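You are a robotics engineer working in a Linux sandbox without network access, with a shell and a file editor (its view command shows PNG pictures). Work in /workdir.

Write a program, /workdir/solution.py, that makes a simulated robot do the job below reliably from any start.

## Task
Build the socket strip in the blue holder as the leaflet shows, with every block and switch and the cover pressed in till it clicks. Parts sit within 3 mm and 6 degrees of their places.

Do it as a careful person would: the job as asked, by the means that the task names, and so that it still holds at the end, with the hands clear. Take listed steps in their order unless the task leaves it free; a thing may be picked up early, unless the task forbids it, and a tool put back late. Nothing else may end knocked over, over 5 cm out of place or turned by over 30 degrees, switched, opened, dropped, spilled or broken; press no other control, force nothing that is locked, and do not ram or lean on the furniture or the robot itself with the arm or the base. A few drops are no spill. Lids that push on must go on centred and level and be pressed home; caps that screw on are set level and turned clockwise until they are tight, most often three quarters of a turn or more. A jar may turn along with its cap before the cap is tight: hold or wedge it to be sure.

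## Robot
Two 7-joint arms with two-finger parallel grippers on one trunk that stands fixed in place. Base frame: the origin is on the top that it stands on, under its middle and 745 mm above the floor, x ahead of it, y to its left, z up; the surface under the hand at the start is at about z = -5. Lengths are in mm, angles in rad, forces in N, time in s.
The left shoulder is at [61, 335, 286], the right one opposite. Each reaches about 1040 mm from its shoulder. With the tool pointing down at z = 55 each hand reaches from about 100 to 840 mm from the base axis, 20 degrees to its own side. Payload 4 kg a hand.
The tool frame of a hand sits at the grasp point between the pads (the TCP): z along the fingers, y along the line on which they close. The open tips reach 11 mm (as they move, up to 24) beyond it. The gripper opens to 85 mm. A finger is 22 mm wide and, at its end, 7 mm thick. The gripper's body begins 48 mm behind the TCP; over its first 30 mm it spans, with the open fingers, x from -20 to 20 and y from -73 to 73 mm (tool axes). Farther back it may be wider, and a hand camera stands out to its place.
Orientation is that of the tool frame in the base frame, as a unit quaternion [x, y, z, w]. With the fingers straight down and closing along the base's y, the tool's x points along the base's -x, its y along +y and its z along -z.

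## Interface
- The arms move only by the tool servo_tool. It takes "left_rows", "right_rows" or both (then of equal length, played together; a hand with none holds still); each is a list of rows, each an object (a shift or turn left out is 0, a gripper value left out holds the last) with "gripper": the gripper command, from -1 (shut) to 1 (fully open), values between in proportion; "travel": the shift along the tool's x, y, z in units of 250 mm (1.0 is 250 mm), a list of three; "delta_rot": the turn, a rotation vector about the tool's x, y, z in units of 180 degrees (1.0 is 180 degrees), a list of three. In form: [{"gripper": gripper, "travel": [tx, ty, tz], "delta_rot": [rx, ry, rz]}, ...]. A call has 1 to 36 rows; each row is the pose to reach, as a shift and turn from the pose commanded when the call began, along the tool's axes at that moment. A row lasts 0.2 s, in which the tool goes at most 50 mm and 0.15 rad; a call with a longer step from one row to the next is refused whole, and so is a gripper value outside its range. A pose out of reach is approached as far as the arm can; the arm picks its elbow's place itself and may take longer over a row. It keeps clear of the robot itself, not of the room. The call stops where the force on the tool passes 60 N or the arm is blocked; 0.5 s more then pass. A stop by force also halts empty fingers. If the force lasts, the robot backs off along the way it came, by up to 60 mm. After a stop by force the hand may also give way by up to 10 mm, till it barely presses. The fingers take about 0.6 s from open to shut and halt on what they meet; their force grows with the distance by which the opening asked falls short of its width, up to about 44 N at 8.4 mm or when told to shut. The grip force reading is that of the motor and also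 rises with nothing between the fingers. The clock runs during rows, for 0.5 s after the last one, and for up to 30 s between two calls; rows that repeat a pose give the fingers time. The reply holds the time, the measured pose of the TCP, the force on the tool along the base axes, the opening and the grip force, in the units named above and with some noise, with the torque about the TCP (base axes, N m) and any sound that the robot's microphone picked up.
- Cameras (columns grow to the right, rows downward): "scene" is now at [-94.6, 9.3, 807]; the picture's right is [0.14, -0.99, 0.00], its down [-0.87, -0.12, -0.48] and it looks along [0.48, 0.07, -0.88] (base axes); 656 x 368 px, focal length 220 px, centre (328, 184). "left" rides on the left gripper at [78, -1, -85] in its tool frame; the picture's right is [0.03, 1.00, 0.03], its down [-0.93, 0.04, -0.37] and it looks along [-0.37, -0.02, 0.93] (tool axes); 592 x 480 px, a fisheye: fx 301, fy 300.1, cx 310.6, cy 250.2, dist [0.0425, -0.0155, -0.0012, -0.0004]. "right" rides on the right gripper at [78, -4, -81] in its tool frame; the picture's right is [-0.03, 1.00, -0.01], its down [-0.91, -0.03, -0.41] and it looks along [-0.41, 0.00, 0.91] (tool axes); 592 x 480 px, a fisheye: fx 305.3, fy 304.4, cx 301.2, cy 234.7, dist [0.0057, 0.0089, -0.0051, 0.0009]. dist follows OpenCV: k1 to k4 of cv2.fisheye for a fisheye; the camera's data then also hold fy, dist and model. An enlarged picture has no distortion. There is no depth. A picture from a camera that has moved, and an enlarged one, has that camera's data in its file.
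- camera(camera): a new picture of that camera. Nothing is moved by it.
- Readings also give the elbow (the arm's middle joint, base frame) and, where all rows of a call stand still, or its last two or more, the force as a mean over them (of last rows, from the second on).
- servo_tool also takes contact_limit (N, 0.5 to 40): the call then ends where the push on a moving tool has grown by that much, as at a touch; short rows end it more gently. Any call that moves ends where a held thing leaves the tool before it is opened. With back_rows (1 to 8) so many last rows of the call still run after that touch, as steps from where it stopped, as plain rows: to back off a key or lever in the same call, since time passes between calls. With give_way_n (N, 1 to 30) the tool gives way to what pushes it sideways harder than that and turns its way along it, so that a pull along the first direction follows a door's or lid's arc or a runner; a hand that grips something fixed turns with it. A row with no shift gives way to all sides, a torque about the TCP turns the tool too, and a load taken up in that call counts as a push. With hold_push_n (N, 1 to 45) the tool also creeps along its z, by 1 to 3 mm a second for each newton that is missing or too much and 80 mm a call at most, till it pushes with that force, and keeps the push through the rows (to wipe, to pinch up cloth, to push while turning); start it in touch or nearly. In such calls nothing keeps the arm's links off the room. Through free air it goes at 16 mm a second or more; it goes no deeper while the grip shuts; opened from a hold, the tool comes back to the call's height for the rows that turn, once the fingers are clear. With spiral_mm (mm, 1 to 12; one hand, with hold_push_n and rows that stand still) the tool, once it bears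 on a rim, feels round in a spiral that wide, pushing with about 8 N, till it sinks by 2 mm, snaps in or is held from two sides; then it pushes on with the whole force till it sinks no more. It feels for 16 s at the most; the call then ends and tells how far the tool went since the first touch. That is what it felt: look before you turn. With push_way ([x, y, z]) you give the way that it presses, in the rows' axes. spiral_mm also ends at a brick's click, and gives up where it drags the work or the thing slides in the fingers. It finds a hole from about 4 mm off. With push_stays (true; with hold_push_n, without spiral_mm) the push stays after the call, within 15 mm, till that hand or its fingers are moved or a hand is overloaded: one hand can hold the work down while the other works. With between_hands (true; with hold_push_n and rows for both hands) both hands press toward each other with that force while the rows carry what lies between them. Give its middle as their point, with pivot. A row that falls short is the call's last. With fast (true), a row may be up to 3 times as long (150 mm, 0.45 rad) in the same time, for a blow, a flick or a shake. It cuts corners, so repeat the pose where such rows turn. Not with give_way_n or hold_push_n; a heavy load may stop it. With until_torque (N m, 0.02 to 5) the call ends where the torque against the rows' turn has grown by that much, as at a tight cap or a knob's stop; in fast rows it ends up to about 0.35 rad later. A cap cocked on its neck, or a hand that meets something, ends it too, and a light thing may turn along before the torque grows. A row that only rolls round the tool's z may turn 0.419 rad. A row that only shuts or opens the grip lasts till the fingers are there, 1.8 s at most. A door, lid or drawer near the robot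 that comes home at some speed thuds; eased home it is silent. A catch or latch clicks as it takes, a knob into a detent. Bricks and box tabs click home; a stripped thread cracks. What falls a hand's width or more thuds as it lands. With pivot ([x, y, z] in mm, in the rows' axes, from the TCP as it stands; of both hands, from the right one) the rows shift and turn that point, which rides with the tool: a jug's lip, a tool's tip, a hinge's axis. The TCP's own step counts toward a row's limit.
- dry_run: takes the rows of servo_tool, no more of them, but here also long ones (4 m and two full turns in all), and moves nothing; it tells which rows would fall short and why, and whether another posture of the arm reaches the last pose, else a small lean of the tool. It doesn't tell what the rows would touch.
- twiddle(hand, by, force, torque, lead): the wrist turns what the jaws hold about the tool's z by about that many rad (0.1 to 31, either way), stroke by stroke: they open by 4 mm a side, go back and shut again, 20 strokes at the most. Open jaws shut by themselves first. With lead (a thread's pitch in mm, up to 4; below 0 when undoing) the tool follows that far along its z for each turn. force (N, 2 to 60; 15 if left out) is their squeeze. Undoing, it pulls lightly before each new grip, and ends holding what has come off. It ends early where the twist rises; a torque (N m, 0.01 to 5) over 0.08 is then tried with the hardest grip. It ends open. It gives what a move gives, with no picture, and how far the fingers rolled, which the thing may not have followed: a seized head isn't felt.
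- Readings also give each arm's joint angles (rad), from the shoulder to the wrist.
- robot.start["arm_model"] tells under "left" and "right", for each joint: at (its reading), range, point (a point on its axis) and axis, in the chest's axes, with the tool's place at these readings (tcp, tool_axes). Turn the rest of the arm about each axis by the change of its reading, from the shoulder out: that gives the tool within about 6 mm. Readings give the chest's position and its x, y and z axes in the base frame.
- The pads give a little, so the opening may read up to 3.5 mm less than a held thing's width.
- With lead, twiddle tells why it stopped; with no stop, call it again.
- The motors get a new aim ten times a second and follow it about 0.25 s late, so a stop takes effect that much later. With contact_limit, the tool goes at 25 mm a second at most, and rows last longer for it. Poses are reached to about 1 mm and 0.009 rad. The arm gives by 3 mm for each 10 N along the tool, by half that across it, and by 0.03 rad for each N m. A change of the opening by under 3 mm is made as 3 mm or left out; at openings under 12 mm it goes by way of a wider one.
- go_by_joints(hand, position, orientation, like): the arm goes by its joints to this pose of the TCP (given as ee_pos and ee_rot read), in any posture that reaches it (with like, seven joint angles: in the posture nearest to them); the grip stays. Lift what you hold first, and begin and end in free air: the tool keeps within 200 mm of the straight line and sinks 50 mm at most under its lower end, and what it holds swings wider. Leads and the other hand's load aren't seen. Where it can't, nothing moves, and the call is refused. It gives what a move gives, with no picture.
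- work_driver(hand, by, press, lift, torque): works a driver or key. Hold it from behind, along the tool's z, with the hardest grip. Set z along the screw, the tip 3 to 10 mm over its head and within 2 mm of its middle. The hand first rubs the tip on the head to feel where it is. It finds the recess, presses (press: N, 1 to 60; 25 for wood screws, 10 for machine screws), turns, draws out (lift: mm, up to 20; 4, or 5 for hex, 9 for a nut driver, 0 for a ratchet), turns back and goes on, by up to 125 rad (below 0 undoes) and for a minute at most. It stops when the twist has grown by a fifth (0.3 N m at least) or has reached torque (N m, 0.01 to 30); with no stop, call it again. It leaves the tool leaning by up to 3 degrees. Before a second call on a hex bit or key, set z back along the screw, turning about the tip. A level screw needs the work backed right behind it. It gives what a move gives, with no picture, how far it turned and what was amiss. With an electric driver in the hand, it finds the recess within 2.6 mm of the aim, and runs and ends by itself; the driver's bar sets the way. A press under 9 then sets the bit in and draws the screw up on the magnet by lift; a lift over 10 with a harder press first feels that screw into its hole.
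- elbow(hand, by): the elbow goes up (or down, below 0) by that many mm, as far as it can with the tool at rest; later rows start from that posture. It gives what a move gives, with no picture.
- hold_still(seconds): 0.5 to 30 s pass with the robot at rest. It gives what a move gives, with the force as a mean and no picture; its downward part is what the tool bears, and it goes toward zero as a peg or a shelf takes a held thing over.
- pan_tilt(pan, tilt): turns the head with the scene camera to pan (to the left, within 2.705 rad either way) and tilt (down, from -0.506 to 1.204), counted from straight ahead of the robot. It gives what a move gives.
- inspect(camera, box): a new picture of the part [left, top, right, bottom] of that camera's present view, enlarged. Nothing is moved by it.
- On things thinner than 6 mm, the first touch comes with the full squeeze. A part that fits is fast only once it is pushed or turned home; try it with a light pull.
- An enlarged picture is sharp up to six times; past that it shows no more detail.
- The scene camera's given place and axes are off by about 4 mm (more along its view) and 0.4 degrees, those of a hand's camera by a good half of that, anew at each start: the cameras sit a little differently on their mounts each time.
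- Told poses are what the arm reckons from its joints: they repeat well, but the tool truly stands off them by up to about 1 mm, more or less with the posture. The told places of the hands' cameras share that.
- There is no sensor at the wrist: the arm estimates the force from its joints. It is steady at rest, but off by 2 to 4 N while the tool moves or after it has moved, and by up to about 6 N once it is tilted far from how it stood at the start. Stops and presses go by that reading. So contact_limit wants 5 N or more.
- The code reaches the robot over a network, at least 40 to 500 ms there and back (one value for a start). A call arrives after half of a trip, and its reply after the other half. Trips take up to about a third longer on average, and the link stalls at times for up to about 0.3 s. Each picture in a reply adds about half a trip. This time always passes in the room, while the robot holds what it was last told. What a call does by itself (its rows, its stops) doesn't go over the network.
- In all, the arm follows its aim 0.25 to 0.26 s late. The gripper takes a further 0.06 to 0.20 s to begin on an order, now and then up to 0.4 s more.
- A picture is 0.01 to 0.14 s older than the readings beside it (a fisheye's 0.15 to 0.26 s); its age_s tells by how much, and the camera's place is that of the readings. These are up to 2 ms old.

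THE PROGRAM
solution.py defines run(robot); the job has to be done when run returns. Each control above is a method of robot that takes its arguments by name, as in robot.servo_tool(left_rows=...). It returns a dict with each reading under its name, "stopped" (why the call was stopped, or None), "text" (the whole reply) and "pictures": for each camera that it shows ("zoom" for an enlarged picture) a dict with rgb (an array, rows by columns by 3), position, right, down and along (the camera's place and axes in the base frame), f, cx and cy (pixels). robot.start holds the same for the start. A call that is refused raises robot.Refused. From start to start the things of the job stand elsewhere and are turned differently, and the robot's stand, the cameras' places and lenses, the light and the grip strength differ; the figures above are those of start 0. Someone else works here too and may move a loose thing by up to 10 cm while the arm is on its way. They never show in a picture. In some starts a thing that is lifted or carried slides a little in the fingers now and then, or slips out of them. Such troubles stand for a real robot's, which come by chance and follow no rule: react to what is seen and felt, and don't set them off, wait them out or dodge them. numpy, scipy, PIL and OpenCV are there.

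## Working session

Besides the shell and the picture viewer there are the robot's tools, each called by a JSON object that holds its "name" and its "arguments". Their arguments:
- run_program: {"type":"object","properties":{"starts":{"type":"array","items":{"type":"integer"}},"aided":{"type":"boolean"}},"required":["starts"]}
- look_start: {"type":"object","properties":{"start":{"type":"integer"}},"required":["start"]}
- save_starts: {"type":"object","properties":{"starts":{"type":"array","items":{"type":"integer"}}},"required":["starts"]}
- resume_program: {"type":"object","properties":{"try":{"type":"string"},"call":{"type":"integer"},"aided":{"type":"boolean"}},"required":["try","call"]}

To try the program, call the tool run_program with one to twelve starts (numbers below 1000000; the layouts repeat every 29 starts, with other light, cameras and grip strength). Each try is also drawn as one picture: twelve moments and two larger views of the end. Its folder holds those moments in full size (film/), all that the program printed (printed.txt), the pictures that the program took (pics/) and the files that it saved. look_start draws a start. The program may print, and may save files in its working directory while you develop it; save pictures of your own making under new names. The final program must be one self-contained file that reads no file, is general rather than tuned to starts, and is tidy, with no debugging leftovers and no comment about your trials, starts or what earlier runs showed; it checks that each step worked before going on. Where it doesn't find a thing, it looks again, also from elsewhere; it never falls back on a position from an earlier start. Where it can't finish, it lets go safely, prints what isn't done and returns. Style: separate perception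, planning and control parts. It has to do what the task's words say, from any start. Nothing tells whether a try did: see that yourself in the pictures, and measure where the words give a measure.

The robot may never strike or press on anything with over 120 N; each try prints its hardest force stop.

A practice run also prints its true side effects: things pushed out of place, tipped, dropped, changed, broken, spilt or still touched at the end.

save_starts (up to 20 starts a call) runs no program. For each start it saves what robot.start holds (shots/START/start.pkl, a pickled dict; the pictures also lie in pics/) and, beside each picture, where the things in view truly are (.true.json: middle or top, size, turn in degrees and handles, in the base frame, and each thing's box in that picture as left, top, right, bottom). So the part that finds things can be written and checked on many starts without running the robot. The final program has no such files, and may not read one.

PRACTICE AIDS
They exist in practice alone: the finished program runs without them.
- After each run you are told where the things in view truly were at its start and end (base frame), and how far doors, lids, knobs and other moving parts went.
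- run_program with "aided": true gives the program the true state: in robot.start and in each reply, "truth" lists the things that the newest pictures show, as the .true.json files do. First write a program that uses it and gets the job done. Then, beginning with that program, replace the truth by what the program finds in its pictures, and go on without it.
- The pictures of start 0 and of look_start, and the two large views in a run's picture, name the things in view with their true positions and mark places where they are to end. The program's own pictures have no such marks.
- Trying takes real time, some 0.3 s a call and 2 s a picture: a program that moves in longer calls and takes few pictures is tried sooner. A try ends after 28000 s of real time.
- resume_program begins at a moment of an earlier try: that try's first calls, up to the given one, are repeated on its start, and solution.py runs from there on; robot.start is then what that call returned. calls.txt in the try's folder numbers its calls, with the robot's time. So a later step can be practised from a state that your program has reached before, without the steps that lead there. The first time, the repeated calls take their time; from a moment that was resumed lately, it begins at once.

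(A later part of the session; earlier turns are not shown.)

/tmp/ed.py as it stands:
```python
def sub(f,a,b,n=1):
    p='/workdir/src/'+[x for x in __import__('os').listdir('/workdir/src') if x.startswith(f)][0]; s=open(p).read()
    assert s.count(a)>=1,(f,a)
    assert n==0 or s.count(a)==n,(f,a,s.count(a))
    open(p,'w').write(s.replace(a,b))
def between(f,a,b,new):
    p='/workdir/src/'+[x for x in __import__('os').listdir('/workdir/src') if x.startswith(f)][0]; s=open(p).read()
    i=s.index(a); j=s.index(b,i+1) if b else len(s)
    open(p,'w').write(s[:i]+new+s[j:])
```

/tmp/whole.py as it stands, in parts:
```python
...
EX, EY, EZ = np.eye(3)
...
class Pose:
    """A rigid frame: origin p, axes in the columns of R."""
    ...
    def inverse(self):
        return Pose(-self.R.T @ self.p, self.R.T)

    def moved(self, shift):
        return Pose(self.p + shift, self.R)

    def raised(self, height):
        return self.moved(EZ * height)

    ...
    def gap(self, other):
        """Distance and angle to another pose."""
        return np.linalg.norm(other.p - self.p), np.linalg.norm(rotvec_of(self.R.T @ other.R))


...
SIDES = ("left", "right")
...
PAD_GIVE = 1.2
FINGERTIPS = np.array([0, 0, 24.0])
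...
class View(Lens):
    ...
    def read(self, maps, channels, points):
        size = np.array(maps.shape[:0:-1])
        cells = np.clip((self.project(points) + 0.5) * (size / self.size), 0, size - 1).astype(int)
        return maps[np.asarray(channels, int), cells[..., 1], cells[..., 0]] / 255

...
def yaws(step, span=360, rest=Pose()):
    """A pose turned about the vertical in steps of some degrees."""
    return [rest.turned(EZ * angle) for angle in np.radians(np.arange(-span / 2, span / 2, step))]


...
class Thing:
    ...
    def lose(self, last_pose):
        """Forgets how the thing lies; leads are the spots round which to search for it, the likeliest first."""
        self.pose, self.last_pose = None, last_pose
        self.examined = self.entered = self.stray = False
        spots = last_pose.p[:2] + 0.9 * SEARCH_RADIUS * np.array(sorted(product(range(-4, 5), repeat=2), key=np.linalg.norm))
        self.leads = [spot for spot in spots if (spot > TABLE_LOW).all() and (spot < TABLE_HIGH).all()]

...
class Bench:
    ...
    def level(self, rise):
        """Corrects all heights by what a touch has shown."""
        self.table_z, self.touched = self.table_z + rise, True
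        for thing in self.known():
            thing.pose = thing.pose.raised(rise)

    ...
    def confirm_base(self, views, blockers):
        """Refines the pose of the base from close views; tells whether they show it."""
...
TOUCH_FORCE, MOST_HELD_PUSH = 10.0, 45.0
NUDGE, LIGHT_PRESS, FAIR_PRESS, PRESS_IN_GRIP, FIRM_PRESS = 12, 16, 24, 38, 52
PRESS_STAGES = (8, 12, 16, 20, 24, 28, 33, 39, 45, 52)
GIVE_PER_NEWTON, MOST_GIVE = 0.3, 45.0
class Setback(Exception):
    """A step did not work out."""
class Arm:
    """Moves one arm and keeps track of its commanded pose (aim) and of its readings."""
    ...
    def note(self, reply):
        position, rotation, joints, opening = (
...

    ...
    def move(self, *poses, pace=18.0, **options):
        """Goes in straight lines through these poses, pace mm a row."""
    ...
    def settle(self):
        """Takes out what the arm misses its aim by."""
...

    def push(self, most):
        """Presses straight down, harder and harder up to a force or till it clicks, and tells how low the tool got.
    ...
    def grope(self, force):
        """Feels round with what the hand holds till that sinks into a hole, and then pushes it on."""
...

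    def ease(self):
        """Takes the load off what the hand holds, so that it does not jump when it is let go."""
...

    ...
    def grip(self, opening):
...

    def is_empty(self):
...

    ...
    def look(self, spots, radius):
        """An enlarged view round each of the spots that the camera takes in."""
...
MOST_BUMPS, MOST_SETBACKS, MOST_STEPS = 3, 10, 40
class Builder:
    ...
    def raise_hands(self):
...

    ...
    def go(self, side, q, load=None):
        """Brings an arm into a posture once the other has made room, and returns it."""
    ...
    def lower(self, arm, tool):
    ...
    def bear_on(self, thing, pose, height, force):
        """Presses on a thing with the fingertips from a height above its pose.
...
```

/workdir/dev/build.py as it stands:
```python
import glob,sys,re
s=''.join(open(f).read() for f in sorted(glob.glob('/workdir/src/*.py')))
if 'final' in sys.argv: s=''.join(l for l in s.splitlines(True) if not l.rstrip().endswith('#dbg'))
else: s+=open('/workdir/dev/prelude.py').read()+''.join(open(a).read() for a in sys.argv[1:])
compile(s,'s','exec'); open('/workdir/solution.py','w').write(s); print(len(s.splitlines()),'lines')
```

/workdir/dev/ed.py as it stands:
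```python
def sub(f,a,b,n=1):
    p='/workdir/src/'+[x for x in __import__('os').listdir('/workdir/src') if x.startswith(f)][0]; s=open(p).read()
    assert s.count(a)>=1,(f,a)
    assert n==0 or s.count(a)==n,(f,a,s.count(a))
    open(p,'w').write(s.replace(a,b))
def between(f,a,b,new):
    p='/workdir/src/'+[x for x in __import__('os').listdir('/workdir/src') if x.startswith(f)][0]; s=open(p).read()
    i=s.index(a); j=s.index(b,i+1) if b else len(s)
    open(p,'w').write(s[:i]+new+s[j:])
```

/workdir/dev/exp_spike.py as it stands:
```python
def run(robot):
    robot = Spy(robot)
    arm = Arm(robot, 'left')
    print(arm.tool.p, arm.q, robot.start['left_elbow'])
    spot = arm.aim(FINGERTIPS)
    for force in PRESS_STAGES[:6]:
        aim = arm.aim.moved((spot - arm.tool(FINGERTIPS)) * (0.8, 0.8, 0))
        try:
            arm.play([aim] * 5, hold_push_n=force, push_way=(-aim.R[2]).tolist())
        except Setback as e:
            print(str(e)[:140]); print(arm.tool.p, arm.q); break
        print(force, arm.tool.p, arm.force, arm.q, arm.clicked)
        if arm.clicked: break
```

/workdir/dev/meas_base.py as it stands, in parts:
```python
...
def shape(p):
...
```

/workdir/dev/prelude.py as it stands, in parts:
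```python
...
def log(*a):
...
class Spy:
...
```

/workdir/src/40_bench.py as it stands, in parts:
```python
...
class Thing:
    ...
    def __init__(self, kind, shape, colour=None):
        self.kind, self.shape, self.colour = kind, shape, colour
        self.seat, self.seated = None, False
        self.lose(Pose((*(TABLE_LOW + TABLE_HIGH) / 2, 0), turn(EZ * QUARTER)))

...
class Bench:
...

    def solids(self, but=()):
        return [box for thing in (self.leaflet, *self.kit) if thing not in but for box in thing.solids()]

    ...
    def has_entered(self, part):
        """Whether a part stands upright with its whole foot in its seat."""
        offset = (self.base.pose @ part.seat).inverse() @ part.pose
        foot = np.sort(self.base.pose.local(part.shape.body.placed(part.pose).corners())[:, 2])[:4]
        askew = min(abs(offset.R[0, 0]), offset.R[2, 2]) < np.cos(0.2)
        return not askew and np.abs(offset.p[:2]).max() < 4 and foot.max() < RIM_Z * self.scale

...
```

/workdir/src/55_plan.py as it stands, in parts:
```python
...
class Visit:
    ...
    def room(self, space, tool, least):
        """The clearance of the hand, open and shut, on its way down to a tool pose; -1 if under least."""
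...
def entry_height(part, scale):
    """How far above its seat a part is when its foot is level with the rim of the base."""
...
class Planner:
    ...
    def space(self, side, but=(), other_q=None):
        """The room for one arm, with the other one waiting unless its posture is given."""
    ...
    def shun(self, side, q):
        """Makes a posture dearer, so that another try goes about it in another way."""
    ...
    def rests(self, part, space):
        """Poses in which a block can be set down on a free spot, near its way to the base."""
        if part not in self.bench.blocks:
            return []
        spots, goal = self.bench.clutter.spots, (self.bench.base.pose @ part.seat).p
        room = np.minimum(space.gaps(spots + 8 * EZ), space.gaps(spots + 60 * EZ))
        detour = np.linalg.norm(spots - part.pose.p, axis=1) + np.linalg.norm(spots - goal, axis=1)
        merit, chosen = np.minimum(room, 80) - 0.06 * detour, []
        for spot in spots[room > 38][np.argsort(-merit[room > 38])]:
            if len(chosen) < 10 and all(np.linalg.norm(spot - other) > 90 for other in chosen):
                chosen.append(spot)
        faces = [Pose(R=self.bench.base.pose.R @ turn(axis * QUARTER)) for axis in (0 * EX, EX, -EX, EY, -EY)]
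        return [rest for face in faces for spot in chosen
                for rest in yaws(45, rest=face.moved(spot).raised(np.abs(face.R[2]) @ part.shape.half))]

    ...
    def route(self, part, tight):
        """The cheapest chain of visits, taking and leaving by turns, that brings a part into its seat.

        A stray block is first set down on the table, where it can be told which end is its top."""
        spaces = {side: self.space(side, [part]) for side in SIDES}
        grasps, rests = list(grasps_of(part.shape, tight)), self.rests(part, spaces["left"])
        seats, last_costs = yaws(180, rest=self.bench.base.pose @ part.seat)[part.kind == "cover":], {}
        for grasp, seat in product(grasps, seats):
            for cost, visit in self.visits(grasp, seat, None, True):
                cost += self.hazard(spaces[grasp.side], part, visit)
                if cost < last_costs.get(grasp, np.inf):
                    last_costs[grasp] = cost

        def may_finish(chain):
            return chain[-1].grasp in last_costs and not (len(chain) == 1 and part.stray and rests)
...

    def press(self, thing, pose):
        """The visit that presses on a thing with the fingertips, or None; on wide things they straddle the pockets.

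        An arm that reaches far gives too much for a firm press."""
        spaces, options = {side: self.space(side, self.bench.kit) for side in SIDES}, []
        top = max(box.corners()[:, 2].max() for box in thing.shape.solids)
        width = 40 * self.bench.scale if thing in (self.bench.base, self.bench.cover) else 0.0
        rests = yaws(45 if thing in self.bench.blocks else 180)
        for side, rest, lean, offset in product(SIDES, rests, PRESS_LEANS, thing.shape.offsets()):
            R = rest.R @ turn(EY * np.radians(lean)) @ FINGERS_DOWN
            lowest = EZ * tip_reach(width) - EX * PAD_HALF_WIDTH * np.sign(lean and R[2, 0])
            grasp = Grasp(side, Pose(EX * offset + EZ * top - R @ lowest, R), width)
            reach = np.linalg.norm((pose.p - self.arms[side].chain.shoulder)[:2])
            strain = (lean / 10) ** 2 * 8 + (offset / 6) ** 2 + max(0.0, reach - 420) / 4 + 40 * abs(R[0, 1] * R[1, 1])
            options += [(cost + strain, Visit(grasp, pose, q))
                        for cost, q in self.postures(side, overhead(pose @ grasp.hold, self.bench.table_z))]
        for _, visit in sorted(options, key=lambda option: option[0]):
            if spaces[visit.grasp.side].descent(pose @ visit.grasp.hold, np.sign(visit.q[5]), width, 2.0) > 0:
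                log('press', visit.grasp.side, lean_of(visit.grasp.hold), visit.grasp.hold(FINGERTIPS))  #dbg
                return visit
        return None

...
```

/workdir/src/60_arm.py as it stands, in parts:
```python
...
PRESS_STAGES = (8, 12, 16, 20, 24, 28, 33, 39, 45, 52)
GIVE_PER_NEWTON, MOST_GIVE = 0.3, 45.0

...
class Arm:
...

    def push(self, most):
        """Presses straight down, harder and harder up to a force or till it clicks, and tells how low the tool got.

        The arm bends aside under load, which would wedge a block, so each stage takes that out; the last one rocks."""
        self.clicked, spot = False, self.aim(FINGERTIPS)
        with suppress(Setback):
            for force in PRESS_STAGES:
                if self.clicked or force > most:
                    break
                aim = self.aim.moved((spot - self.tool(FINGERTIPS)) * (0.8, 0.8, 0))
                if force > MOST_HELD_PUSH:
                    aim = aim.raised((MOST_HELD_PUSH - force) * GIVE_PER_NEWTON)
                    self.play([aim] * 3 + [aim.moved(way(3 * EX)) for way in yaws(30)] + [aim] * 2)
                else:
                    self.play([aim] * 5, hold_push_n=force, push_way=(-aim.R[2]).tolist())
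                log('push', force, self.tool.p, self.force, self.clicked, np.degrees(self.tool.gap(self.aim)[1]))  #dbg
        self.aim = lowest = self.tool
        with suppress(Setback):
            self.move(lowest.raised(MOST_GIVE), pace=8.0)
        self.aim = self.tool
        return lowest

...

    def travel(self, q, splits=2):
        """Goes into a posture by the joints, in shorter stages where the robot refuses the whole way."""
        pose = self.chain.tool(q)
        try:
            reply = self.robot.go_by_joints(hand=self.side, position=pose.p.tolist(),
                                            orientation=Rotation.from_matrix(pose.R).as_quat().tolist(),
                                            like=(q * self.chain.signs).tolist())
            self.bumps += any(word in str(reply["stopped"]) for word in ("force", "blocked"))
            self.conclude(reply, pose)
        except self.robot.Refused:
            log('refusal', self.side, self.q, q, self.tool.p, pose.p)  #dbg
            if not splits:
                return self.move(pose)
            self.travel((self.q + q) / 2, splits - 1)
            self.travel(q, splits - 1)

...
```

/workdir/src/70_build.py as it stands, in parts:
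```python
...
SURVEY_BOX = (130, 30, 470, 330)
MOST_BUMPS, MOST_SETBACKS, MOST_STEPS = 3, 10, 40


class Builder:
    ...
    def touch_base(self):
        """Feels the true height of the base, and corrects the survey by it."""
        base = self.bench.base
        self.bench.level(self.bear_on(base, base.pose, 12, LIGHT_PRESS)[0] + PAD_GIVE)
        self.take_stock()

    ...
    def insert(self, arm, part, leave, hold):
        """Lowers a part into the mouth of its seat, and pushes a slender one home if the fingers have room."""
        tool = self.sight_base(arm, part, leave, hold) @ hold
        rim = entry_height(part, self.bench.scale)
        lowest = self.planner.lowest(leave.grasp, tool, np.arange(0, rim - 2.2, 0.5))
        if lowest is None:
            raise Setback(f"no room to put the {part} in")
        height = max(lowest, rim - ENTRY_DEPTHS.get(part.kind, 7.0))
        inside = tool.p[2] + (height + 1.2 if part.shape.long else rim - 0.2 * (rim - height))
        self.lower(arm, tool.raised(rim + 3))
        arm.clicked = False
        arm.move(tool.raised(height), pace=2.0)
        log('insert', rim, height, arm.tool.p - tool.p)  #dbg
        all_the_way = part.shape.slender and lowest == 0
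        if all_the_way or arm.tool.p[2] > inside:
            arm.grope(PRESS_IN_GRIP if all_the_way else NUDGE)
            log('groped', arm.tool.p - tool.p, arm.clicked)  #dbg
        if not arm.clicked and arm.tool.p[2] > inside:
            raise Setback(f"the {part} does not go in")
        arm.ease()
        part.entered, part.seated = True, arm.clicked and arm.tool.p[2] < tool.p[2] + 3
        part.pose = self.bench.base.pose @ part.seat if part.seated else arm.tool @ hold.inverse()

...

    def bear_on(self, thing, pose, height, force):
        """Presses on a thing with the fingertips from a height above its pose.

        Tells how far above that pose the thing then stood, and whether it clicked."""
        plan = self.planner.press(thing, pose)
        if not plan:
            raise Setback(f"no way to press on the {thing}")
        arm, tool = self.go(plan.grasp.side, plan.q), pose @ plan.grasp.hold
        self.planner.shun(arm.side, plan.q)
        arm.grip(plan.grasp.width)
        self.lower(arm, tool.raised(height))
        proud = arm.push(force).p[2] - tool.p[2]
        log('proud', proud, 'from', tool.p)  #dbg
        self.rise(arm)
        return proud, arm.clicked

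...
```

```bash
cd /workdir && grep -H "\] base " runs/039_*/log.txt runs/042_*/log.txt | awk '{print $6, $1, $3}' | sed 's/runs\///; s/\/log.txt:\[[0-9]*//' | sort -n | head -14 | tr '\n' ';'; echo; grep -h "\] base " runs/039_*/log.txt runs/042_*/log.txt | wc -l; grep -h SETBACK runs/042_start{22,23,24,25,26,27,28,43,48}/log.txt | cut -d']' -f2 | cut -c1-110 | sort | uniq -c; sed -n 1,135p src/50_space.py
```

```text
0.3 039_start18 c143];0.32 042_start2946 c1026];0.33 042_start25 c770];0.33 042_start25 c899];0.33 042_start2946 c816];0.35 039_start21 c608];0.35 042_start27 c797];0.36 039_start12 c466];0.36 039_start13 c642];0.36 039_start18 c919];0.37 042_start25 c976];0.37 042_start27 c864];0.38 039_start15 c375];0.38 039_start16 c138];
263
      1  SETBACK the fingers missed the breaker
      1  SETBACK the left arm fell short: out of reach
      3  SETBACK the left arm fell short: stopped (left hand): the held thing left the tool; the commanded pose is now
      1  SETBACK the left arm fell short: stopped in row 3 (left hand): the held thing left the tool; the commanded po
      3  SETBACK the left arm fell short: stopped in row 4 (left hand): the held thing left the tool; the commanded po
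      2  SETBACK the right arm fell short: stopped (right hand): the held thing left the tool; the commanded pose is n
      1  SETBACK the right arm fell short: stopped in row 5 (right hand): the held thing left the tool; the commanded 
# ======================================================================
# Planning: free space and ways through it
# ======================================================================

CARRY_HEIGHT, CLOSING_IN = 95.0, 35.0
SIGHT_LINE = unit((-0.25, 0, 1))


class Space:
    """The room that one arm has among solids, clutter and its own stand."""

    def __init__(self, chain, solids, clutter, table_z):
        self.chain, self.clutter, self.table_z = chain, clutter, table_z
        self.origins = np.array([box.pose.p for box in solids])[:, None]
        self.axes = np.array([box.pose.R for box in solids])
        self.halves = np.array([box.half for box in solids])[:, None]
        self.radii = np.array([box.radius for box in solids])[:, None]

    def to_solids(self, points, which=slice(None)):
        d = np.abs((points - self.origins[which]) @ self.axes[which]) - self.halves[which]
        return np.linalg.norm(np.maximum(d, 0), axis=-1) + np.minimum(d.max(-1), 0) - self.radii[which]

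    def gaps(self, points, which=slice(None)):
        return np.minimum(self.to_solids(points, which).min(0, initial=np.inf), self.clutter.distance(points))

    def room(self, balls):
        """The least gap between these balls and anything else; gaps over 30 mm are not told apart."""
        points, radii = balls[:, :3], balls[:, 3]
        middle = points.mean(0, keepdims=True)
        near = self.to_solids(middle)[:, 0] < (np.linalg.norm(points - middle, axis=1) + radii).max() + 30
        return min((self.gaps(points, near) - radii).min(), 30.0)

    def clearance(self, q, opening, load=None):
        """The least gap round the hand, the forearm and a load (points in the tool's frame)."""
        elbow, wrist, tool = self.chain.links(q)
        hand = hand_balls(round(opening))
        if load is not None:
            hand = np.concatenate([as_balls(load, 0), hand])
        hand = np.column_stack([tool(hand[:, :3]), hand[:, 3]])
        if (hand[:, 2] - hand[:, 3]).min() < self.table_z + 1.5:
            return -1.0
        arm = as_balls(np.concatenate([np.linspace(wrist, elbow, 6), [(elbow + self.chain.shoulder) / 2]]), 55)
        own = min((box.distance(hand[:, :3]) - hand[:, 3]).min() for box in self.chain.stand(q))
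        slim = hand[:, 3] < 10
        return min(own, self.room(hand[slim]), self.room(np.concatenate([hand[~slim], arm])))

    def descent(self, tool, bend, opening, least):
        """The least clearance on the way down to a tool pose; -1 if under least or out of reach."""
        poses = (tool, overhead(tool, self.table_z), tool.towards(poised(tool), 0.5), poised(tool), tool.raised(-10))
        postures = [self.chain.posture(pose, bend) for pose in poses]
        if any(q is None for q in postures) or np.abs(postures[0] - postures[1]).max() > 0.9:
            return -1.0
        gaps = []
        for q in postures[:-1]:
            gaps.append(self.clearance(q, opening))
            if gaps[-1] < least:
                return -1.0
        return min(gaps)

    def way(self, start, goal, opening, load=None):
        """Postures that lead from start to goal with the joints turning evenly in between, or None."""
        a, b = (self.chain.tool(q)(FINGERTIPS) for q in (start, goal))
        least = min(8.0, *(self.clearance(q, opening, load) - 1 for q in (start, goal)))

        def is_free(stops, rise=260):
            postures = [q for here, there in zip(stops, stops[1:])
                        for q in np.linspace(here, there, int(stride(here, there) / 25) + 2)[1:]]
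            heights = [self.chain.tool(q)(FINGERTIPS)[2] for q in postures]
            return min(a[2], b[2]) - 15 < min(heights) and max(heights) < max(a[2], b[2]) + rise + 30 and all(
                self.clearance(q, opening, load) > least for q in postures[::5] + postures)

        aside = unit(np.cross(EZ, b - a + 1e-3))
        for rise, bulge, legs in product((0, 60, 150, 260), (0, 90, -90, 200, -200), (1, 2, 4, 7)):
            shares = (1 - np.cos(np.linspace(0, np.pi, legs + 1))) / 2 if rise else np.linspace(0, 1, legs + 1)
            stops = [self.chain.with_tips_at(start + (goal - start) * share,
                                             a + (b - a) * share + EZ * rise + aside * bulge * np.sin(np.pi * share))
                     for share in shares[1:-1]] + [goal]
            if (legs > 1 or not (rise or bulge)) and is_free([start] + stops, rise):
                return stops
        return self.winding_way(start, goal, is_free)

    def winding_way(self, start, goal, is_free):
        """Grows random branches from both ends till two of them meet."""
        random, trees = np.random.default_rng(0), ([[start]], [[goal]])
        for turn_of in (0, 1) * 600:
            target = random.uniform(JOINT_LOW, JOINT_HIGH) * (1, 1, 0, 1, 1, 1, 1)
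            branch = min(trees[turn_of], key=lambda branch: stride(branch[-1], target))
            tips = self.chain.tool(branch[-1])(FINGERTIPS) + random.normal(40 * EZ, 60)
            q = self.chain.with_tips_at(branch[-1] + np.clip(target - branch[-1], -1, 1) * random.random(7), tips)
            if is_free([branch[-1], q]):
                trees[turn_of].append(branch + [q])
                out, back = (min(tree, key=lambda branch: stride(branch[-1], q)) for tree in trees)
                if is_free([out[-1], back[-1]]):
                    stops = out + back[::-1]
                    for k in range(len(stops) - 2, 0, -1):
                        if is_free([stops[k - 1], stops[k + 1]]):
                            del stops[k]
                    return stops[1:]
        return None


def stride(start, goal):
    """About how far the parts of an arm go between two postures."""
    return np.abs(goal - start) @ JOINT_LEVERS


def lifted(tool, table_z):
    """A tool pose raised to the height at which things are carried."""
    return tool.raised(max(0.0, table_z + CARRY_HEIGHT - tool(FINGERTIPS)[2]))


def poised(tool):
    """Where the hand stands before it closes in on a tool pose along the plane of its pads."""
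    way = EZ - tool.R[:, 1] * tool.R[2, 1]
    return tool.moved(way * CLOSING_IN / way[2])


def overhead(tool, table_z):
    """Where the way down to a tool pose begins."""
    return lifted(poised(tool), table_z)


def sights_round(direction, bearings, elevations, distances):
    """Offsets of an eye round a direction, with angles in degrees."""
    return [turn(EZ * (heading(direction) + bearing)) @ turn(-EY * elevation) @ EX * distance
            for bearing, elevation, distance in product(np.radians(bearings), np.radians(elevations), distances)]


def viewpoint(mount, eye, target, yaw=0.0):
    """The tool pose from which the hand's camera looks from eye at target, past the fingers."""
    upright = turn(EZ * yaw) @ FINGERS_DOWN
    R = swing(upright @ SIGHT_LINE, unit(np.subtract(target, eye))) @ upright
    return Pose(eye - R @ mount.p, R)
```

```bash
cd /workdir && cp -r src /tmp/src_042 && python - <<'EOF'
exec(open('dev/ed.py').read())
between('60','    def push(self, most):','                if force > MOST_HELD_PUSH:','''    def push(self, most, deepest):
        """Presses straight down, harder and harder up to a force or till it clicks, and tells how low the tool got.

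        The arm bends aside under load, which would wedge a block, so each stage takes that out; the last one rocks.
        The push also ends where the fingertips slide off or sink too deep."""
        self.clicked, spot = False, self.aim(FINGERTIPS)
        with suppress(Setback):
            for force in PRESS_STAGES:
                miss = spot - self.tool(FINGERTIPS)
                if self.clicked or force > most or np.hypot(*miss[:2]) > MOST_SLIDE or miss[2] > deepest:
                    break
                aim = self.aim.moved(miss * (0.8, 0.8, 0))
''')
sub('60','GIVE_PER_NEWTON, MOST_GIVE = 0.3, 45.0','GIVE_PER_NEWTON, MOST_GIVE, MOST_SLIDE = 0.3, 45.0, 2.5')
sub('60',"np.degrees(self.tool.gap(self.aim)[1]))  #dbg","(spot - self.tool(FINGERTIPS))[:2])  #dbg")
sub('60','''    def travel(self, q, splits=2):''','''    def is_caught(self):
        """Whether the hand holds a thing that sits in a hole, so that it does not follow to any side."""
        if self.is_empty():
            return False
        self.ease()
        middle, reached = self.aim, []
        for way in yaws(90):
            self.move(middle.moved(way(4 * EX)), pace=2.0)
            reached.append(self.tool.p)
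        self.move(middle, pace=2.0)
        log('caught', np.ptp(reached, axis=0))  #dbg
        return np.ptp(reached, axis=0).max() < 4.5

    def travel(self, q, splits=2):''')
between('70','''        self.lower(arm, tool.raised(rim + 3))
        arm.clicked = False''','''        arm.ease()
        part.entered''','''        arm.clicked, all_the_way = False, part.shape.slender and lowest == 0
        try:
            self.lower(arm, tool.raised(rim + 3))
            arm.move(tool.raised(height), pace=2.0)
            log('insert', rim, height, arm.tool.p - tool.p)  #dbg
            if all_the_way or arm.tool.p[2] > inside:
                arm.grope(PRESS_IN_GRIP if all_the_way else NUDGE)
                log('groped', arm.tool.p - tool.p, arm.clicked)  #dbg
            if not arm.clicked and arm.tool.p[2] > inside:
                raise Setback(f"the {part} does not go in")
        except Setback:
            if not arm.is_caught():
                raise
''')
sub('70','''        """Lowers a part into the mouth of its seat, and pushes a slender one home if the fingers have room."""''','''        """Lowers a part into the mouth of its seat, and pushes a slender one home if the fingers have room.

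        A part that has slid down in the fingers is in before the hand is low; to lift it would lift the base."""''')
sub('70',"part.pose = self.bench.base.pose @ part.seat if part.seated","part.pose = self.bench.seat_of(part) if part.seated")
between('70','    def bear_on(self','\n\ndef run(robot)','''    def bear_on(self, thing, height, force):
        """Presses on a thing with the fingertips from a height above its seat.

        Tells how far above the seat the thing then stood, and whether it clicked."""
        plan = self.planner.press(thing)
        if not plan:
            raise Setback(f"no way to press on the {thing}")
        arm = self.go(plan.grasp.side, plan.q)
        self.planner.shun(arm.side, plan.q)
        arm.grip(plan.grasp.width)
        if thing in self.bench.blocks:
            self.bench.confirm_base(arm.look([plan.pose.p], 60), thing.solids())
        tool = self.bench.seat_of(thing) @ plan.grasp.hold
        try:
            self.lower(arm, tool.raised(height))
            return arm.push(force, height - LEAST_PROUD).p[2] - tool.p[2], arm.clicked
        finally:
            self.raise_hands()

    def press(self, part):
        """Presses a part home, harder and harder till it clicks; a rail only has to lie on the floor of its slot."""
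        for tries_left in (2, 1, 0):
            with suppress(Setback):
                force = FAIR_PRESS if part in self.bench.rails and tries_left == 2 else FIRM_PRESS
                proud, clicked = self.bear_on(part, entry_height(part, self.bench.scale) + 1, force)
                log('proud', proud)  #dbg
                if proud < LEAST_PROUD:
                    break
                if proud < MOST_PROUD + clicked and (clicked or not tries_left or part is not self.bench.cover):
                    part.pose, part.seated = self.bench.seat_of(part), True
                    return
        part.lose(self.bench.seat_of(part))
        raise Setback(f"the {part} does not go home")
''')
sub('70','''        base = self.bench.base
        self.bench.level(self.bear_on(base, base.pose, 12, LIGHT_PRESS)[0] + PAD_GIVE)''','''        self.bench.level(self.bear_on(self.bench.base, 12, LIGHT_PRESS)[0] + PAD_GIVE)''')
sub('70','MOST_BUMPS, MOST_SETBACKS, MOST_STEPS = 3, 10, 40','MOST_BUMPS, MOST_SETBACKS, MOST_STEPS = 3, 10, 40\nLEAST_PROUD, MOST_PROUD = -4.0, 2.0')
sub('55','def press(self, thing, pose):','def press(self, thing):')
sub('55','''"""The visit that presses on a thing with the fingertips, or None;''','''"""The visit that presses on a thing in its seat with the fingertips, or None.

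       ''')
sub('55',''' on wide things they straddle the pockets.

        An arm that reaches far gives too much for a firm press."""
        spaces, options = {side: self.space(side, self.bench.kit) for side in SIDES}, []''',''' On wide things they straddle the pockets. An arm that reaches far gives too much for a firm press."""
        pose, options = self.bench.seat_of(thing), []
        spaces = {side: self.space(side, self.bench.kit) for side in SIDES}''')
sub('55','(self.bench.base.pose @ part.seat).p','self.bench.seat_of(part).p')
sub('55','rest=self.bench.base.pose @ part.seat)','rest=self.bench.seat_of(part))')
sub('40','(self.base.pose @ part.seat).inverse()','self.seat_of(part).inverse()')
sub('40','''    def solids(self, but=()):''','''    def seat_of(self, thing):
        return self.base.pose @ thing.seat

    def solids(self, but=()):''')
sub('40','self.seat, self.seated = None, False','self.seat, self.seated = Pose(), False')
EOF
grep -n "\.seat\b" src/*.py; sed -n '/def press(self, thing)/,/width = /p' src/55_plan.py; grep -n "presses\|\.press(" dev/*.py | head
cat > dev/exp_wedge.py <<'EOF'
def run(robot):
    robot = Spy(robot)
    arm = Arm(robot, 'left')
    def tell(tag):
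        r = robot.camera(camera='left')
        print(tag, arm.tool.p, arm.force, [(t.get('centre'), t.get('tilt'), t.get('yaw'), arm.opening) for t in r.get('truth', []) if 'mains' in t['name']])
    tell('start')
    print(arm.is_caught()); tell('wiggled'); arm.ease(); arm.grip(41); tell('free')
    print(open('log.txt').read())
EOF
python dev/build.py dev/exp_wedge.py
```

```text
src/40_bench.py:18:        self.seat, self.seated = Pose(), False
src/40_bench.py:68:        return self.base.pose @ thing.seat
src/40_bench.py:75:        return assembly_shape([(self.base.shape, Pose())] + [(part.shape, part.seat) for part in self.parts if part.seated])
src/40_bench.py:91:            part.seat = Pose(np.multiply(place, self.scale))
src/55_plan.py:75:    return RIM_Z * scale + part.shape.half[2] - part.seat.p[2]
    def press(self, thing):
        """The visit that presses on a thing in its seat with the fingertips, or None.

        On wide things they straddle the pockets. An arm that reaches far gives too much for a firm press."""
        pose, options = self.bench.seat_of(thing), []
        spaces = {side: self.space(side, self.bench.kit) for side in SIDES}
        top = max(box.corners()[:, 2].max() for box in thing.shape.solids)
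        width = 40 * self.bench.scale if thing in (self.bench.base, self.bench.cover) else 0.0
dev/carrytest.py:15:        p.pose=b.base.pose@p.seat; pr=P.press(p,p.pose); p.seated=p.entered=True
dev/plantest.py:34:        p.pose=b.base.pose@p.seat; pr=P.press(p,p.pose); p.seated=p.entered=True
dev/plantest.py:37:    print(s,b.base.pose.p[:2].round(),n,'carries',right,'right presses',f'{time.time()-T:.0f}s',' '.join(out),flush=True)
dev/waytest.py:24:        p.pose=b.base.pose@p.seat; pr=P.press(p,p.pose); p.seated=p.entered=True
2369 lines
```

{"name": "resume_program", "arguments": {"try": "042_start2946", "call": 238, "aided": true}}

```text
start 2946: the program ran to its end; ended at 430 s after 10 calls; force stops 0; side effects: the hand isn't clear of ps inlet0; picture: runs/046_start2946/film.png
truly, at the start (base frame, mm): brass contact rail middle [353.0, 234.0, 12.0], turned -133.0 degrees; brass contact rail middle [379.0, 211.0, 12.0], turned -133.0 degrees; mains connector middle [89.0, 134.0, 9.0], turned -57.0 degrees; fuse carrier middle [104.0, -121.0, 4.0], turned 92.0 degrees; overload breaker middle [150.0, 87.0, 7.0], turned 168.0 degrees; pilot lamp middle [3.0, 106.0, 4.0], turned -9.0 degrees; red rocker switch middle [384.0, 35.0, 6.0], turned 135.0 degrees; outlet block middle [255.0, -16.0, 15.0], turned 47.0 degrees; yellow rocker switch middle [248.0, 90.0, 6.0], turned 15.0 degrees; outlet block middle [132.0, -65.0, 15.0], turned 144.0 degrees; green rocker switch middle [133.0, 2.0, 6.0], turned -120.0 degrees; outlet block middle [83.0, 64.0, 15.0], turned -83.0 degrees; blue rocker switch middle [184.0, -309.0, 6.0], turned 84.0 degrees; outlet block middle [201.0, -59.0, 15.0], turned -177.0 degrees; charger block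 middle [588.0, 242.0, 15.0], turned 116.0 degrees; socket strip cover middle [405.0, 156.0, 15.0], turned -131.0 degrees
truly, at the end (base frame, mm): brass contact rail middle [320.0, 267.0, 16.0], turned -133.0 degrees; brass contact rail middle [287.0, 299.0, 16.0], turned -133.0 degrees; mains connector middle [418.0, 407.0, 28.0], turned -133.0 degrees; fuse carrier middle [104.0, -121.0, 4.0], turned 92.0 degrees; overload breaker middle [150.0, 87.0, 7.0], turned 168.0 degrees; pilot lamp middle [3.0, 106.0, 4.0], turned -9.0 degrees; red rocker switch middle [384.0, 35.0, 6.0], turned 135.0 degrees; outlet block middle [255.0, -16.0, 15.0], turned 47.0 degrees; yellow rocker switch middle [248.0, 90.0, 6.0], turned 15.0 degrees; outlet block middle [132.0, -65.0, 15.0], turned 144.0 degrees; green rocker switch middle [133.0, 2.0, 6.0], turned -120.0 degrees; outlet block middle [83.0, 64.0, 15.0], turned -83.0 degrees; blue rocker switch middle [184.0, -309.0, 6.0], turned 84.0 degrees; outlet block middle [201.0, -59.0, 15.0], turned -177.0 degrees; charger block middle [588.0, 242.0, 15.0], turned 116.0 degrees; socket strip cover middle [405.0, 156.0, 15.0], turned -131.0 degrees
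start [418.  407.4  56.9] [-9.7, -7.9, 11.7] [([418.0, 407.0, 28.0], 3, -133.0, 30.8)]
True
wiggled [418.1 407.7  56.9] [-10.1, -8.6, 12.6] [([418.0, 407.0, 28.0], 4, -133.0, 30.8)]
free [418.  407.6  56.9] [-1.3, 0.1, 1.5] [([418.0, 407.0, 28.0], 4, -133.0, 41.6)]
[428 38 c7] caught [0.8 0.8 0. ]
```

```bash
cd /workdir && grep -n "insert\|\] base\|-- " runs/042_start22/log.txt | sed -n 1,14p | cut -c1-100; cat > dev/exp_wedge.py <<'EOF'
def run(robot):
    robot = Spy(robot)
    arm = Arm(robot, 'left')
    def tell(tag):
        r = robot.hold_still(seconds=0.5); arm.note(r)
        print(tag, arm.tool.p, arm.force)
    print(robot.start['text'][-700:].split('joints allow')[-1][:400])
    tell('start')
    arm.grip(0); tell('shut')
    r = robot.servo_tool(left_rows=[{}] * 3, give_way_n=2); print(r['stopped']); tell('gave way')
    r = robot.servo_tool(left_rows=[{}] * 3, hold_push_n=1); print(r['stopped']); tell('push 1')
    arm.aim = arm.tool
    print(arm.is_caught()); tell('wiggled')
    print(open('log.txt').read())
EOF
python dev/build.py dev/exp_wedge.py
```

```text
16:[154 205 c59] -- rail
24:[186 248 c92] base 4 0.71 [ 0.63 -0.49 -0.  ] -91.21 at [225.97 281.81  11.91]
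25:[194 259 c98] insert 11.95 1.95 [-0.1  -0.28  1.25]
26:[198 262 c101] -- rail
34:[214 278 c112] -- rail
42:[240 311 c142] base 4 0.67 [-0.34 -0.7   0.  ] -91.15 at [225.63 281.11  11.91]
43:[247 319 c146] insert 11.95 1.95 [-0.16 -0.56  2.26]
44:[250 321 c149] -- rail
52:[269 339 c163] -- mains
56:[275 345 c167] -- mains
64:[311 374 c191] -- mains
73:[338 397 c206] base 1 0.6 [ 0.14  0.83 -0.  ] -91.21 at [225.77 281.94  11.91]
74:[343 402 c209] insert 11.95 4.95 [0.37 0.13 9.29]
75:[346 405 c212] -- mains
2374 lines
```

{"name": "resume_program", "arguments": {"try": "042_start2946", "call": 238}}

```text
start 2946: the program ran to its end; ended at 437 s after 14 calls; force stops 0; side effects: ps inlet0 is still touched; picture: runs/047_start2946/film.png
truly, at the start (base frame, mm): brass contact rail middle [353.0, 234.0, 12.0], turned -133.0 degrees; brass contact rail middle [379.0, 211.0, 12.0], turned -133.0 degrees; mains connector middle [89.0, 134.0, 9.0], turned -57.0 degrees; fuse carrier middle [104.0, -121.0, 4.0], turned 92.0 degrees; overload breaker middle [150.0, 87.0, 7.0], turned 168.0 degrees; pilot lamp middle [3.0, 106.0, 4.0], turned -9.0 degrees; red rocker switch middle [384.0, 35.0, 6.0], turned 135.0 degrees; outlet block middle [255.0, -16.0, 15.0], turned 47.0 degrees; yellow rocker switch middle [248.0, 90.0, 6.0], turned 15.0 degrees; outlet block middle [132.0, -65.0, 15.0], turned 144.0 degrees; green rocker switch middle [133.0, 2.0, 6.0], turned -120.0 degrees; outlet block middle [83.0, 64.0, 15.0], turned -83.0 degrees; blue rocker switch middle [184.0, -309.0, 6.0], turned 84.0 degrees; outlet block middle [201.0, -59.0, 15.0], turned -177.0 degrees; charger block middle [588.0, 242.0, 15.0], turned 116.0 degrees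; socket strip cover middle [405.0, 156.0, 15.0], turned -131.0 degrees
truly, at the end (base frame, mm): brass contact rail middle [319.0, 268.0, 16.0], turned -133.0 degrees; brass contact rail middle [287.0, 299.0, 16.0], turned -133.0 degrees; mains connector middle [418.0, 407.0, 28.0], turned -133.0 degrees; fuse carrier middle [104.0, -121.0, 4.0], turned 92.0 degrees; overload breaker middle [150.0, 87.0, 7.0], turned 168.0 degrees; pilot lamp middle [3.0, 106.0, 4.0], turned -9.0 degrees; red rocker switch middle [384.0, 35.0, 6.0], turned 135.0 degrees; outlet block middle [255.0, -16.0, 15.0], turned 47.0 degrees; yellow rocker switch middle [248.0, 90.0, 6.0], turned 15.0 degrees; outlet block middle [132.0, -65.0, 15.0], turned 144.0 degrees; green rocker switch middle [133.0, 2.0, 6.0], turned -120.0 degrees; outlet block middle [83.0, 64.0, 15.0], turned -83.0 degrees; blue rocker switch middle [184.0, -309.0, 6.0], turned 84.0 degrees; outlet block middle [201.0, -59.0, 15.0], turned -177.0 degrees; charger block middle [588.0, 242.0, 15.0], turned 116.0 degrees; socket strip cover middle [405.0, 156.0, 15.0], turned -131.0 degrees
 a turn about the tool's z of: [4.712, -3.665]
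the left tool went since the first touch: [0.1, 3.1, -1.7]
chest position: [0.0, -0.1, 285.9]
chest axes: [[1.0, 0.0, 0.0001], [0.0, 1.0, 0.0001], [-0.0001, -0.0001, 1.0]]
head pan, tilt: [0.298, 0.949]
start [418.1 407.4  56.9] [-9.5, -7.9, 11.6]
shut [418.1 407.4  56.9] [-9.2, -8.0, 11.7]
None
gave way [418.2 407.4  56.9] [-9.1, -7.9, 11.6]
None
push 1 [418.2 407.5  57. ] [-7.4, -7.8, 0.4]
True
wiggled [418.2 408.   57.1] [-6.7, -8.7, 2.7]
[435 46 c13] caught [1.2 1.5 0.3]
```

```bash
cd /workdir && python - <<'EOF'
exec(open('dev/ed.py').read())
between('60','    def is_caught(self):','    def travel(self','''    def is_caught(self):
        """Whether the hand holds a thing that sits in a hole: barely lifted, it does not follow to any side."""
        if self.is_empty():
            return False
        self.ease()
        start, height, reached = self.aim, self.tool.p[2], []
        for _ in range(15):
            if self.tool.p[2] < height + 0.7:
                self.move(self.aim.raised(1))
        for pose in [self.aim.moved(way(4 * EX)) for way in yaws(90)] + [start]:
            self.move(pose, pace=2.0)
            reached.append(self.tool.p[:2])
        log('caught', np.ptp(reached, axis=0))  #dbg
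        return np.ptp(reached, axis=0).max() < 4.5

''')
EOF
cat > dev/exp_wedge.py <<'EOF'
def run(robot):
    robot = Spy(robot)
    arm = Arm(robot, 'right')
    def tell(tag):
        r = robot.camera(camera='right')
        print(tag, Spy.n, arm.tool.p, arm.force, [(t.get('centre'), t.get('tilt'), t.get('yaw'), arm.opening) for t in r.get('truth', []) if 'mains' in t['name']])
    tell('start'); top = arm.aim
    for shift in ((0, 9, 0), (0, -8, 0), (0, 0, 0)):
        arm.move(arm.aim.raised(12)); arm.aim = arm.tool
        arm.move(top.moved(shift).raised(3)); arm.settle()
        arm.move(top.moved(shift).raised(-10), pace=2.0)
        if any(shift): arm.grope(NUDGE)
        tell('groped')
        print(arm.is_caught()); tell('wiggled')
    arm.ease(); arm.grip(41); tell('free')
    print(open('log.txt').read())
EOF
python dev/build.py dev/exp_wedge.py; grep "route mains" runs/042_start22/log.txt | tail -1
```

```text
2378 lines
[311 375 c191] route mains 64.27 3 [('r', 20, 30, 0, 344, -164), ('r', 20, 30, 0, 229, 448)]
```

{"name": "resume_program", "arguments": {"try": "042_start22", "call": 208, "aided": true}}

```text
start 22: the program ran to its end; ended at 432 s after 67 calls; force stops 0; side effects: the hand isn't clear of ps inlet0; picture: runs/048_start22/film.png
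truly, at the start (base frame, mm): brass contact rail middle [295.0, 280.0, 7.0], turned -91.0 degrees; brass contact rail middle [330.0, 279.0, 7.0], turned -91.0 degrees; mains connector middle [405.0, 4.0, 4.0], turned -147.0 degrees; fuse carrier middle [122.0, 114.0, -1.0], turned 160.0 degrees; overload breaker middle [370.0, 57.0, 2.0], turned 139.0 degrees; pilot lamp middle [230.0, -180.0, -1.0], turned 91.0 degrees; red rocker switch middle [175.0, -86.0, 0.0], turned -129.0 degrees; outlet block middle [373.0, 508.0, 10.0], turned -57.0 degrees; yellow rocker switch middle [313.0, -23.0, 0.0], turned -125.0 degrees; outlet block middle [117.0, -17.0, 10.0], turned 144.0 degrees; green rocker switch middle [298.0, -80.0, 0.0], turned 114.0 degrees; outlet block middle [252.0, -21.0, 10.0], turned 168.0 degrees; blue rocker switch middle [452.0, -173.0, 0.0], turned -162.0 degrees; outlet block middle [310.0, 83.0, 10.0], turned 76.0 degrees; charger block middle [403.0, -90.0, 3.0], turned 85.0 degrees; socket strip cover middle [413.0, 278.0, 9.0], turned -98.0 degrees
truly, at the end (base frame, mm): brass contact rail middle [249.0, 281.0, 11.0], turned -91.0 degrees; brass contact rail middle [204.0, 282.0, 11.0], turned -91.0 degrees; mains connector middle [230.0, 449.0, 25.0], turned 89.0 degrees; fuse carrier middle [122.0, 114.0, -1.0], turned 160.0 degrees; overload breaker middle [370.0, 57.0, 2.0], turned 139.0 degrees; pilot lamp middle [230.0, -180.0, -1.0], turned 91.0 degrees; red rocker switch middle [175.0, -86.0, 0.0], turned -129.0 degrees; outlet block middle [373.0, 508.0, 10.0], turned -57.0 degrees; yellow rocker switch middle [313.0, -23.0, 0.0], turned -125.0 degrees; outlet block middle [117.0, -17.0, 10.0], turned 144.0 degrees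; green rocker switch middle [298.0, -80.0, 0.0], turned 114.0 degrees; outlet block middle [252.0, -21.0, 10.0], turned 168.0 degrees; blue rocker switch middle [452.0, -173.0, 0.0], turned -162.0 degrees; outlet block middle [310.0, 83.0, 10.0], turned 76.0 degrees; charger block middle [403.0, -90.0, 3.0], turned 85.0 degrees; socket strip cover middle [413.0, 278.0, 9.0], turned -98.0 degrees
start 2 [229.4 440.1  63.9] [-1.3, -0.2, -2.0] [([229.0, 449.0, 32.0], 0, 89.0, 30.5)]
groped 10 [223.3 453.5  59.8] [-3.5, -3.1, 7.8] [([223.0, 462.0, 28.0], 0, 89.0, 30.5)]
False
wiggled 26 [224.7 454.8  59.9] [-1.2, 0.9, 5.7] [([225.0, 464.0, 28.0], 0, 89.0, 30.5)]
groped 34 [227.9 439.2  55.1] [0.7, -0.3, 4.7] [([229.0, 449.0, 24.0], 2, 87.0, 30.5)]
True
wiggled 49 [227.8 439.   55.4] [1.4, -0.6, 4.6] [([229.0, 449.0, 24.0], 2, 87.0, 30.5)]
groped 56 [229.7 440.3  56. ] [-0.2, -4.6, 0.9] [([230.0, 449.0, 25.0], 0, 89.0, 30.5)]
True
wiggled 65 [229.4 440.7  56.1] [-0.1, -2.7, -1.9] [([230.0, 449.0, 25.0], 0, 89.0, 30.5)]
free 67 [229.4 440.7  56.2] [0.2, -1.9, -1.7] [([230.0, 449.0, 25.0], 0, 89.0, 41.3)]
[379 267 c25] caught [8.1 8.3]
[416 313 c48] caught [1.5 2.5]
[430 333 c64] caught [2.  2.5]
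```

```bash
cd /workdir && sed -i 's/P.press(p,p.pose)/P.press(p)/' dev/*.py && python dev/build.py && df -h /workdir | tail -1
```

```text
2362 lines
/dev/vda        252G   17G   65G  21% /
```

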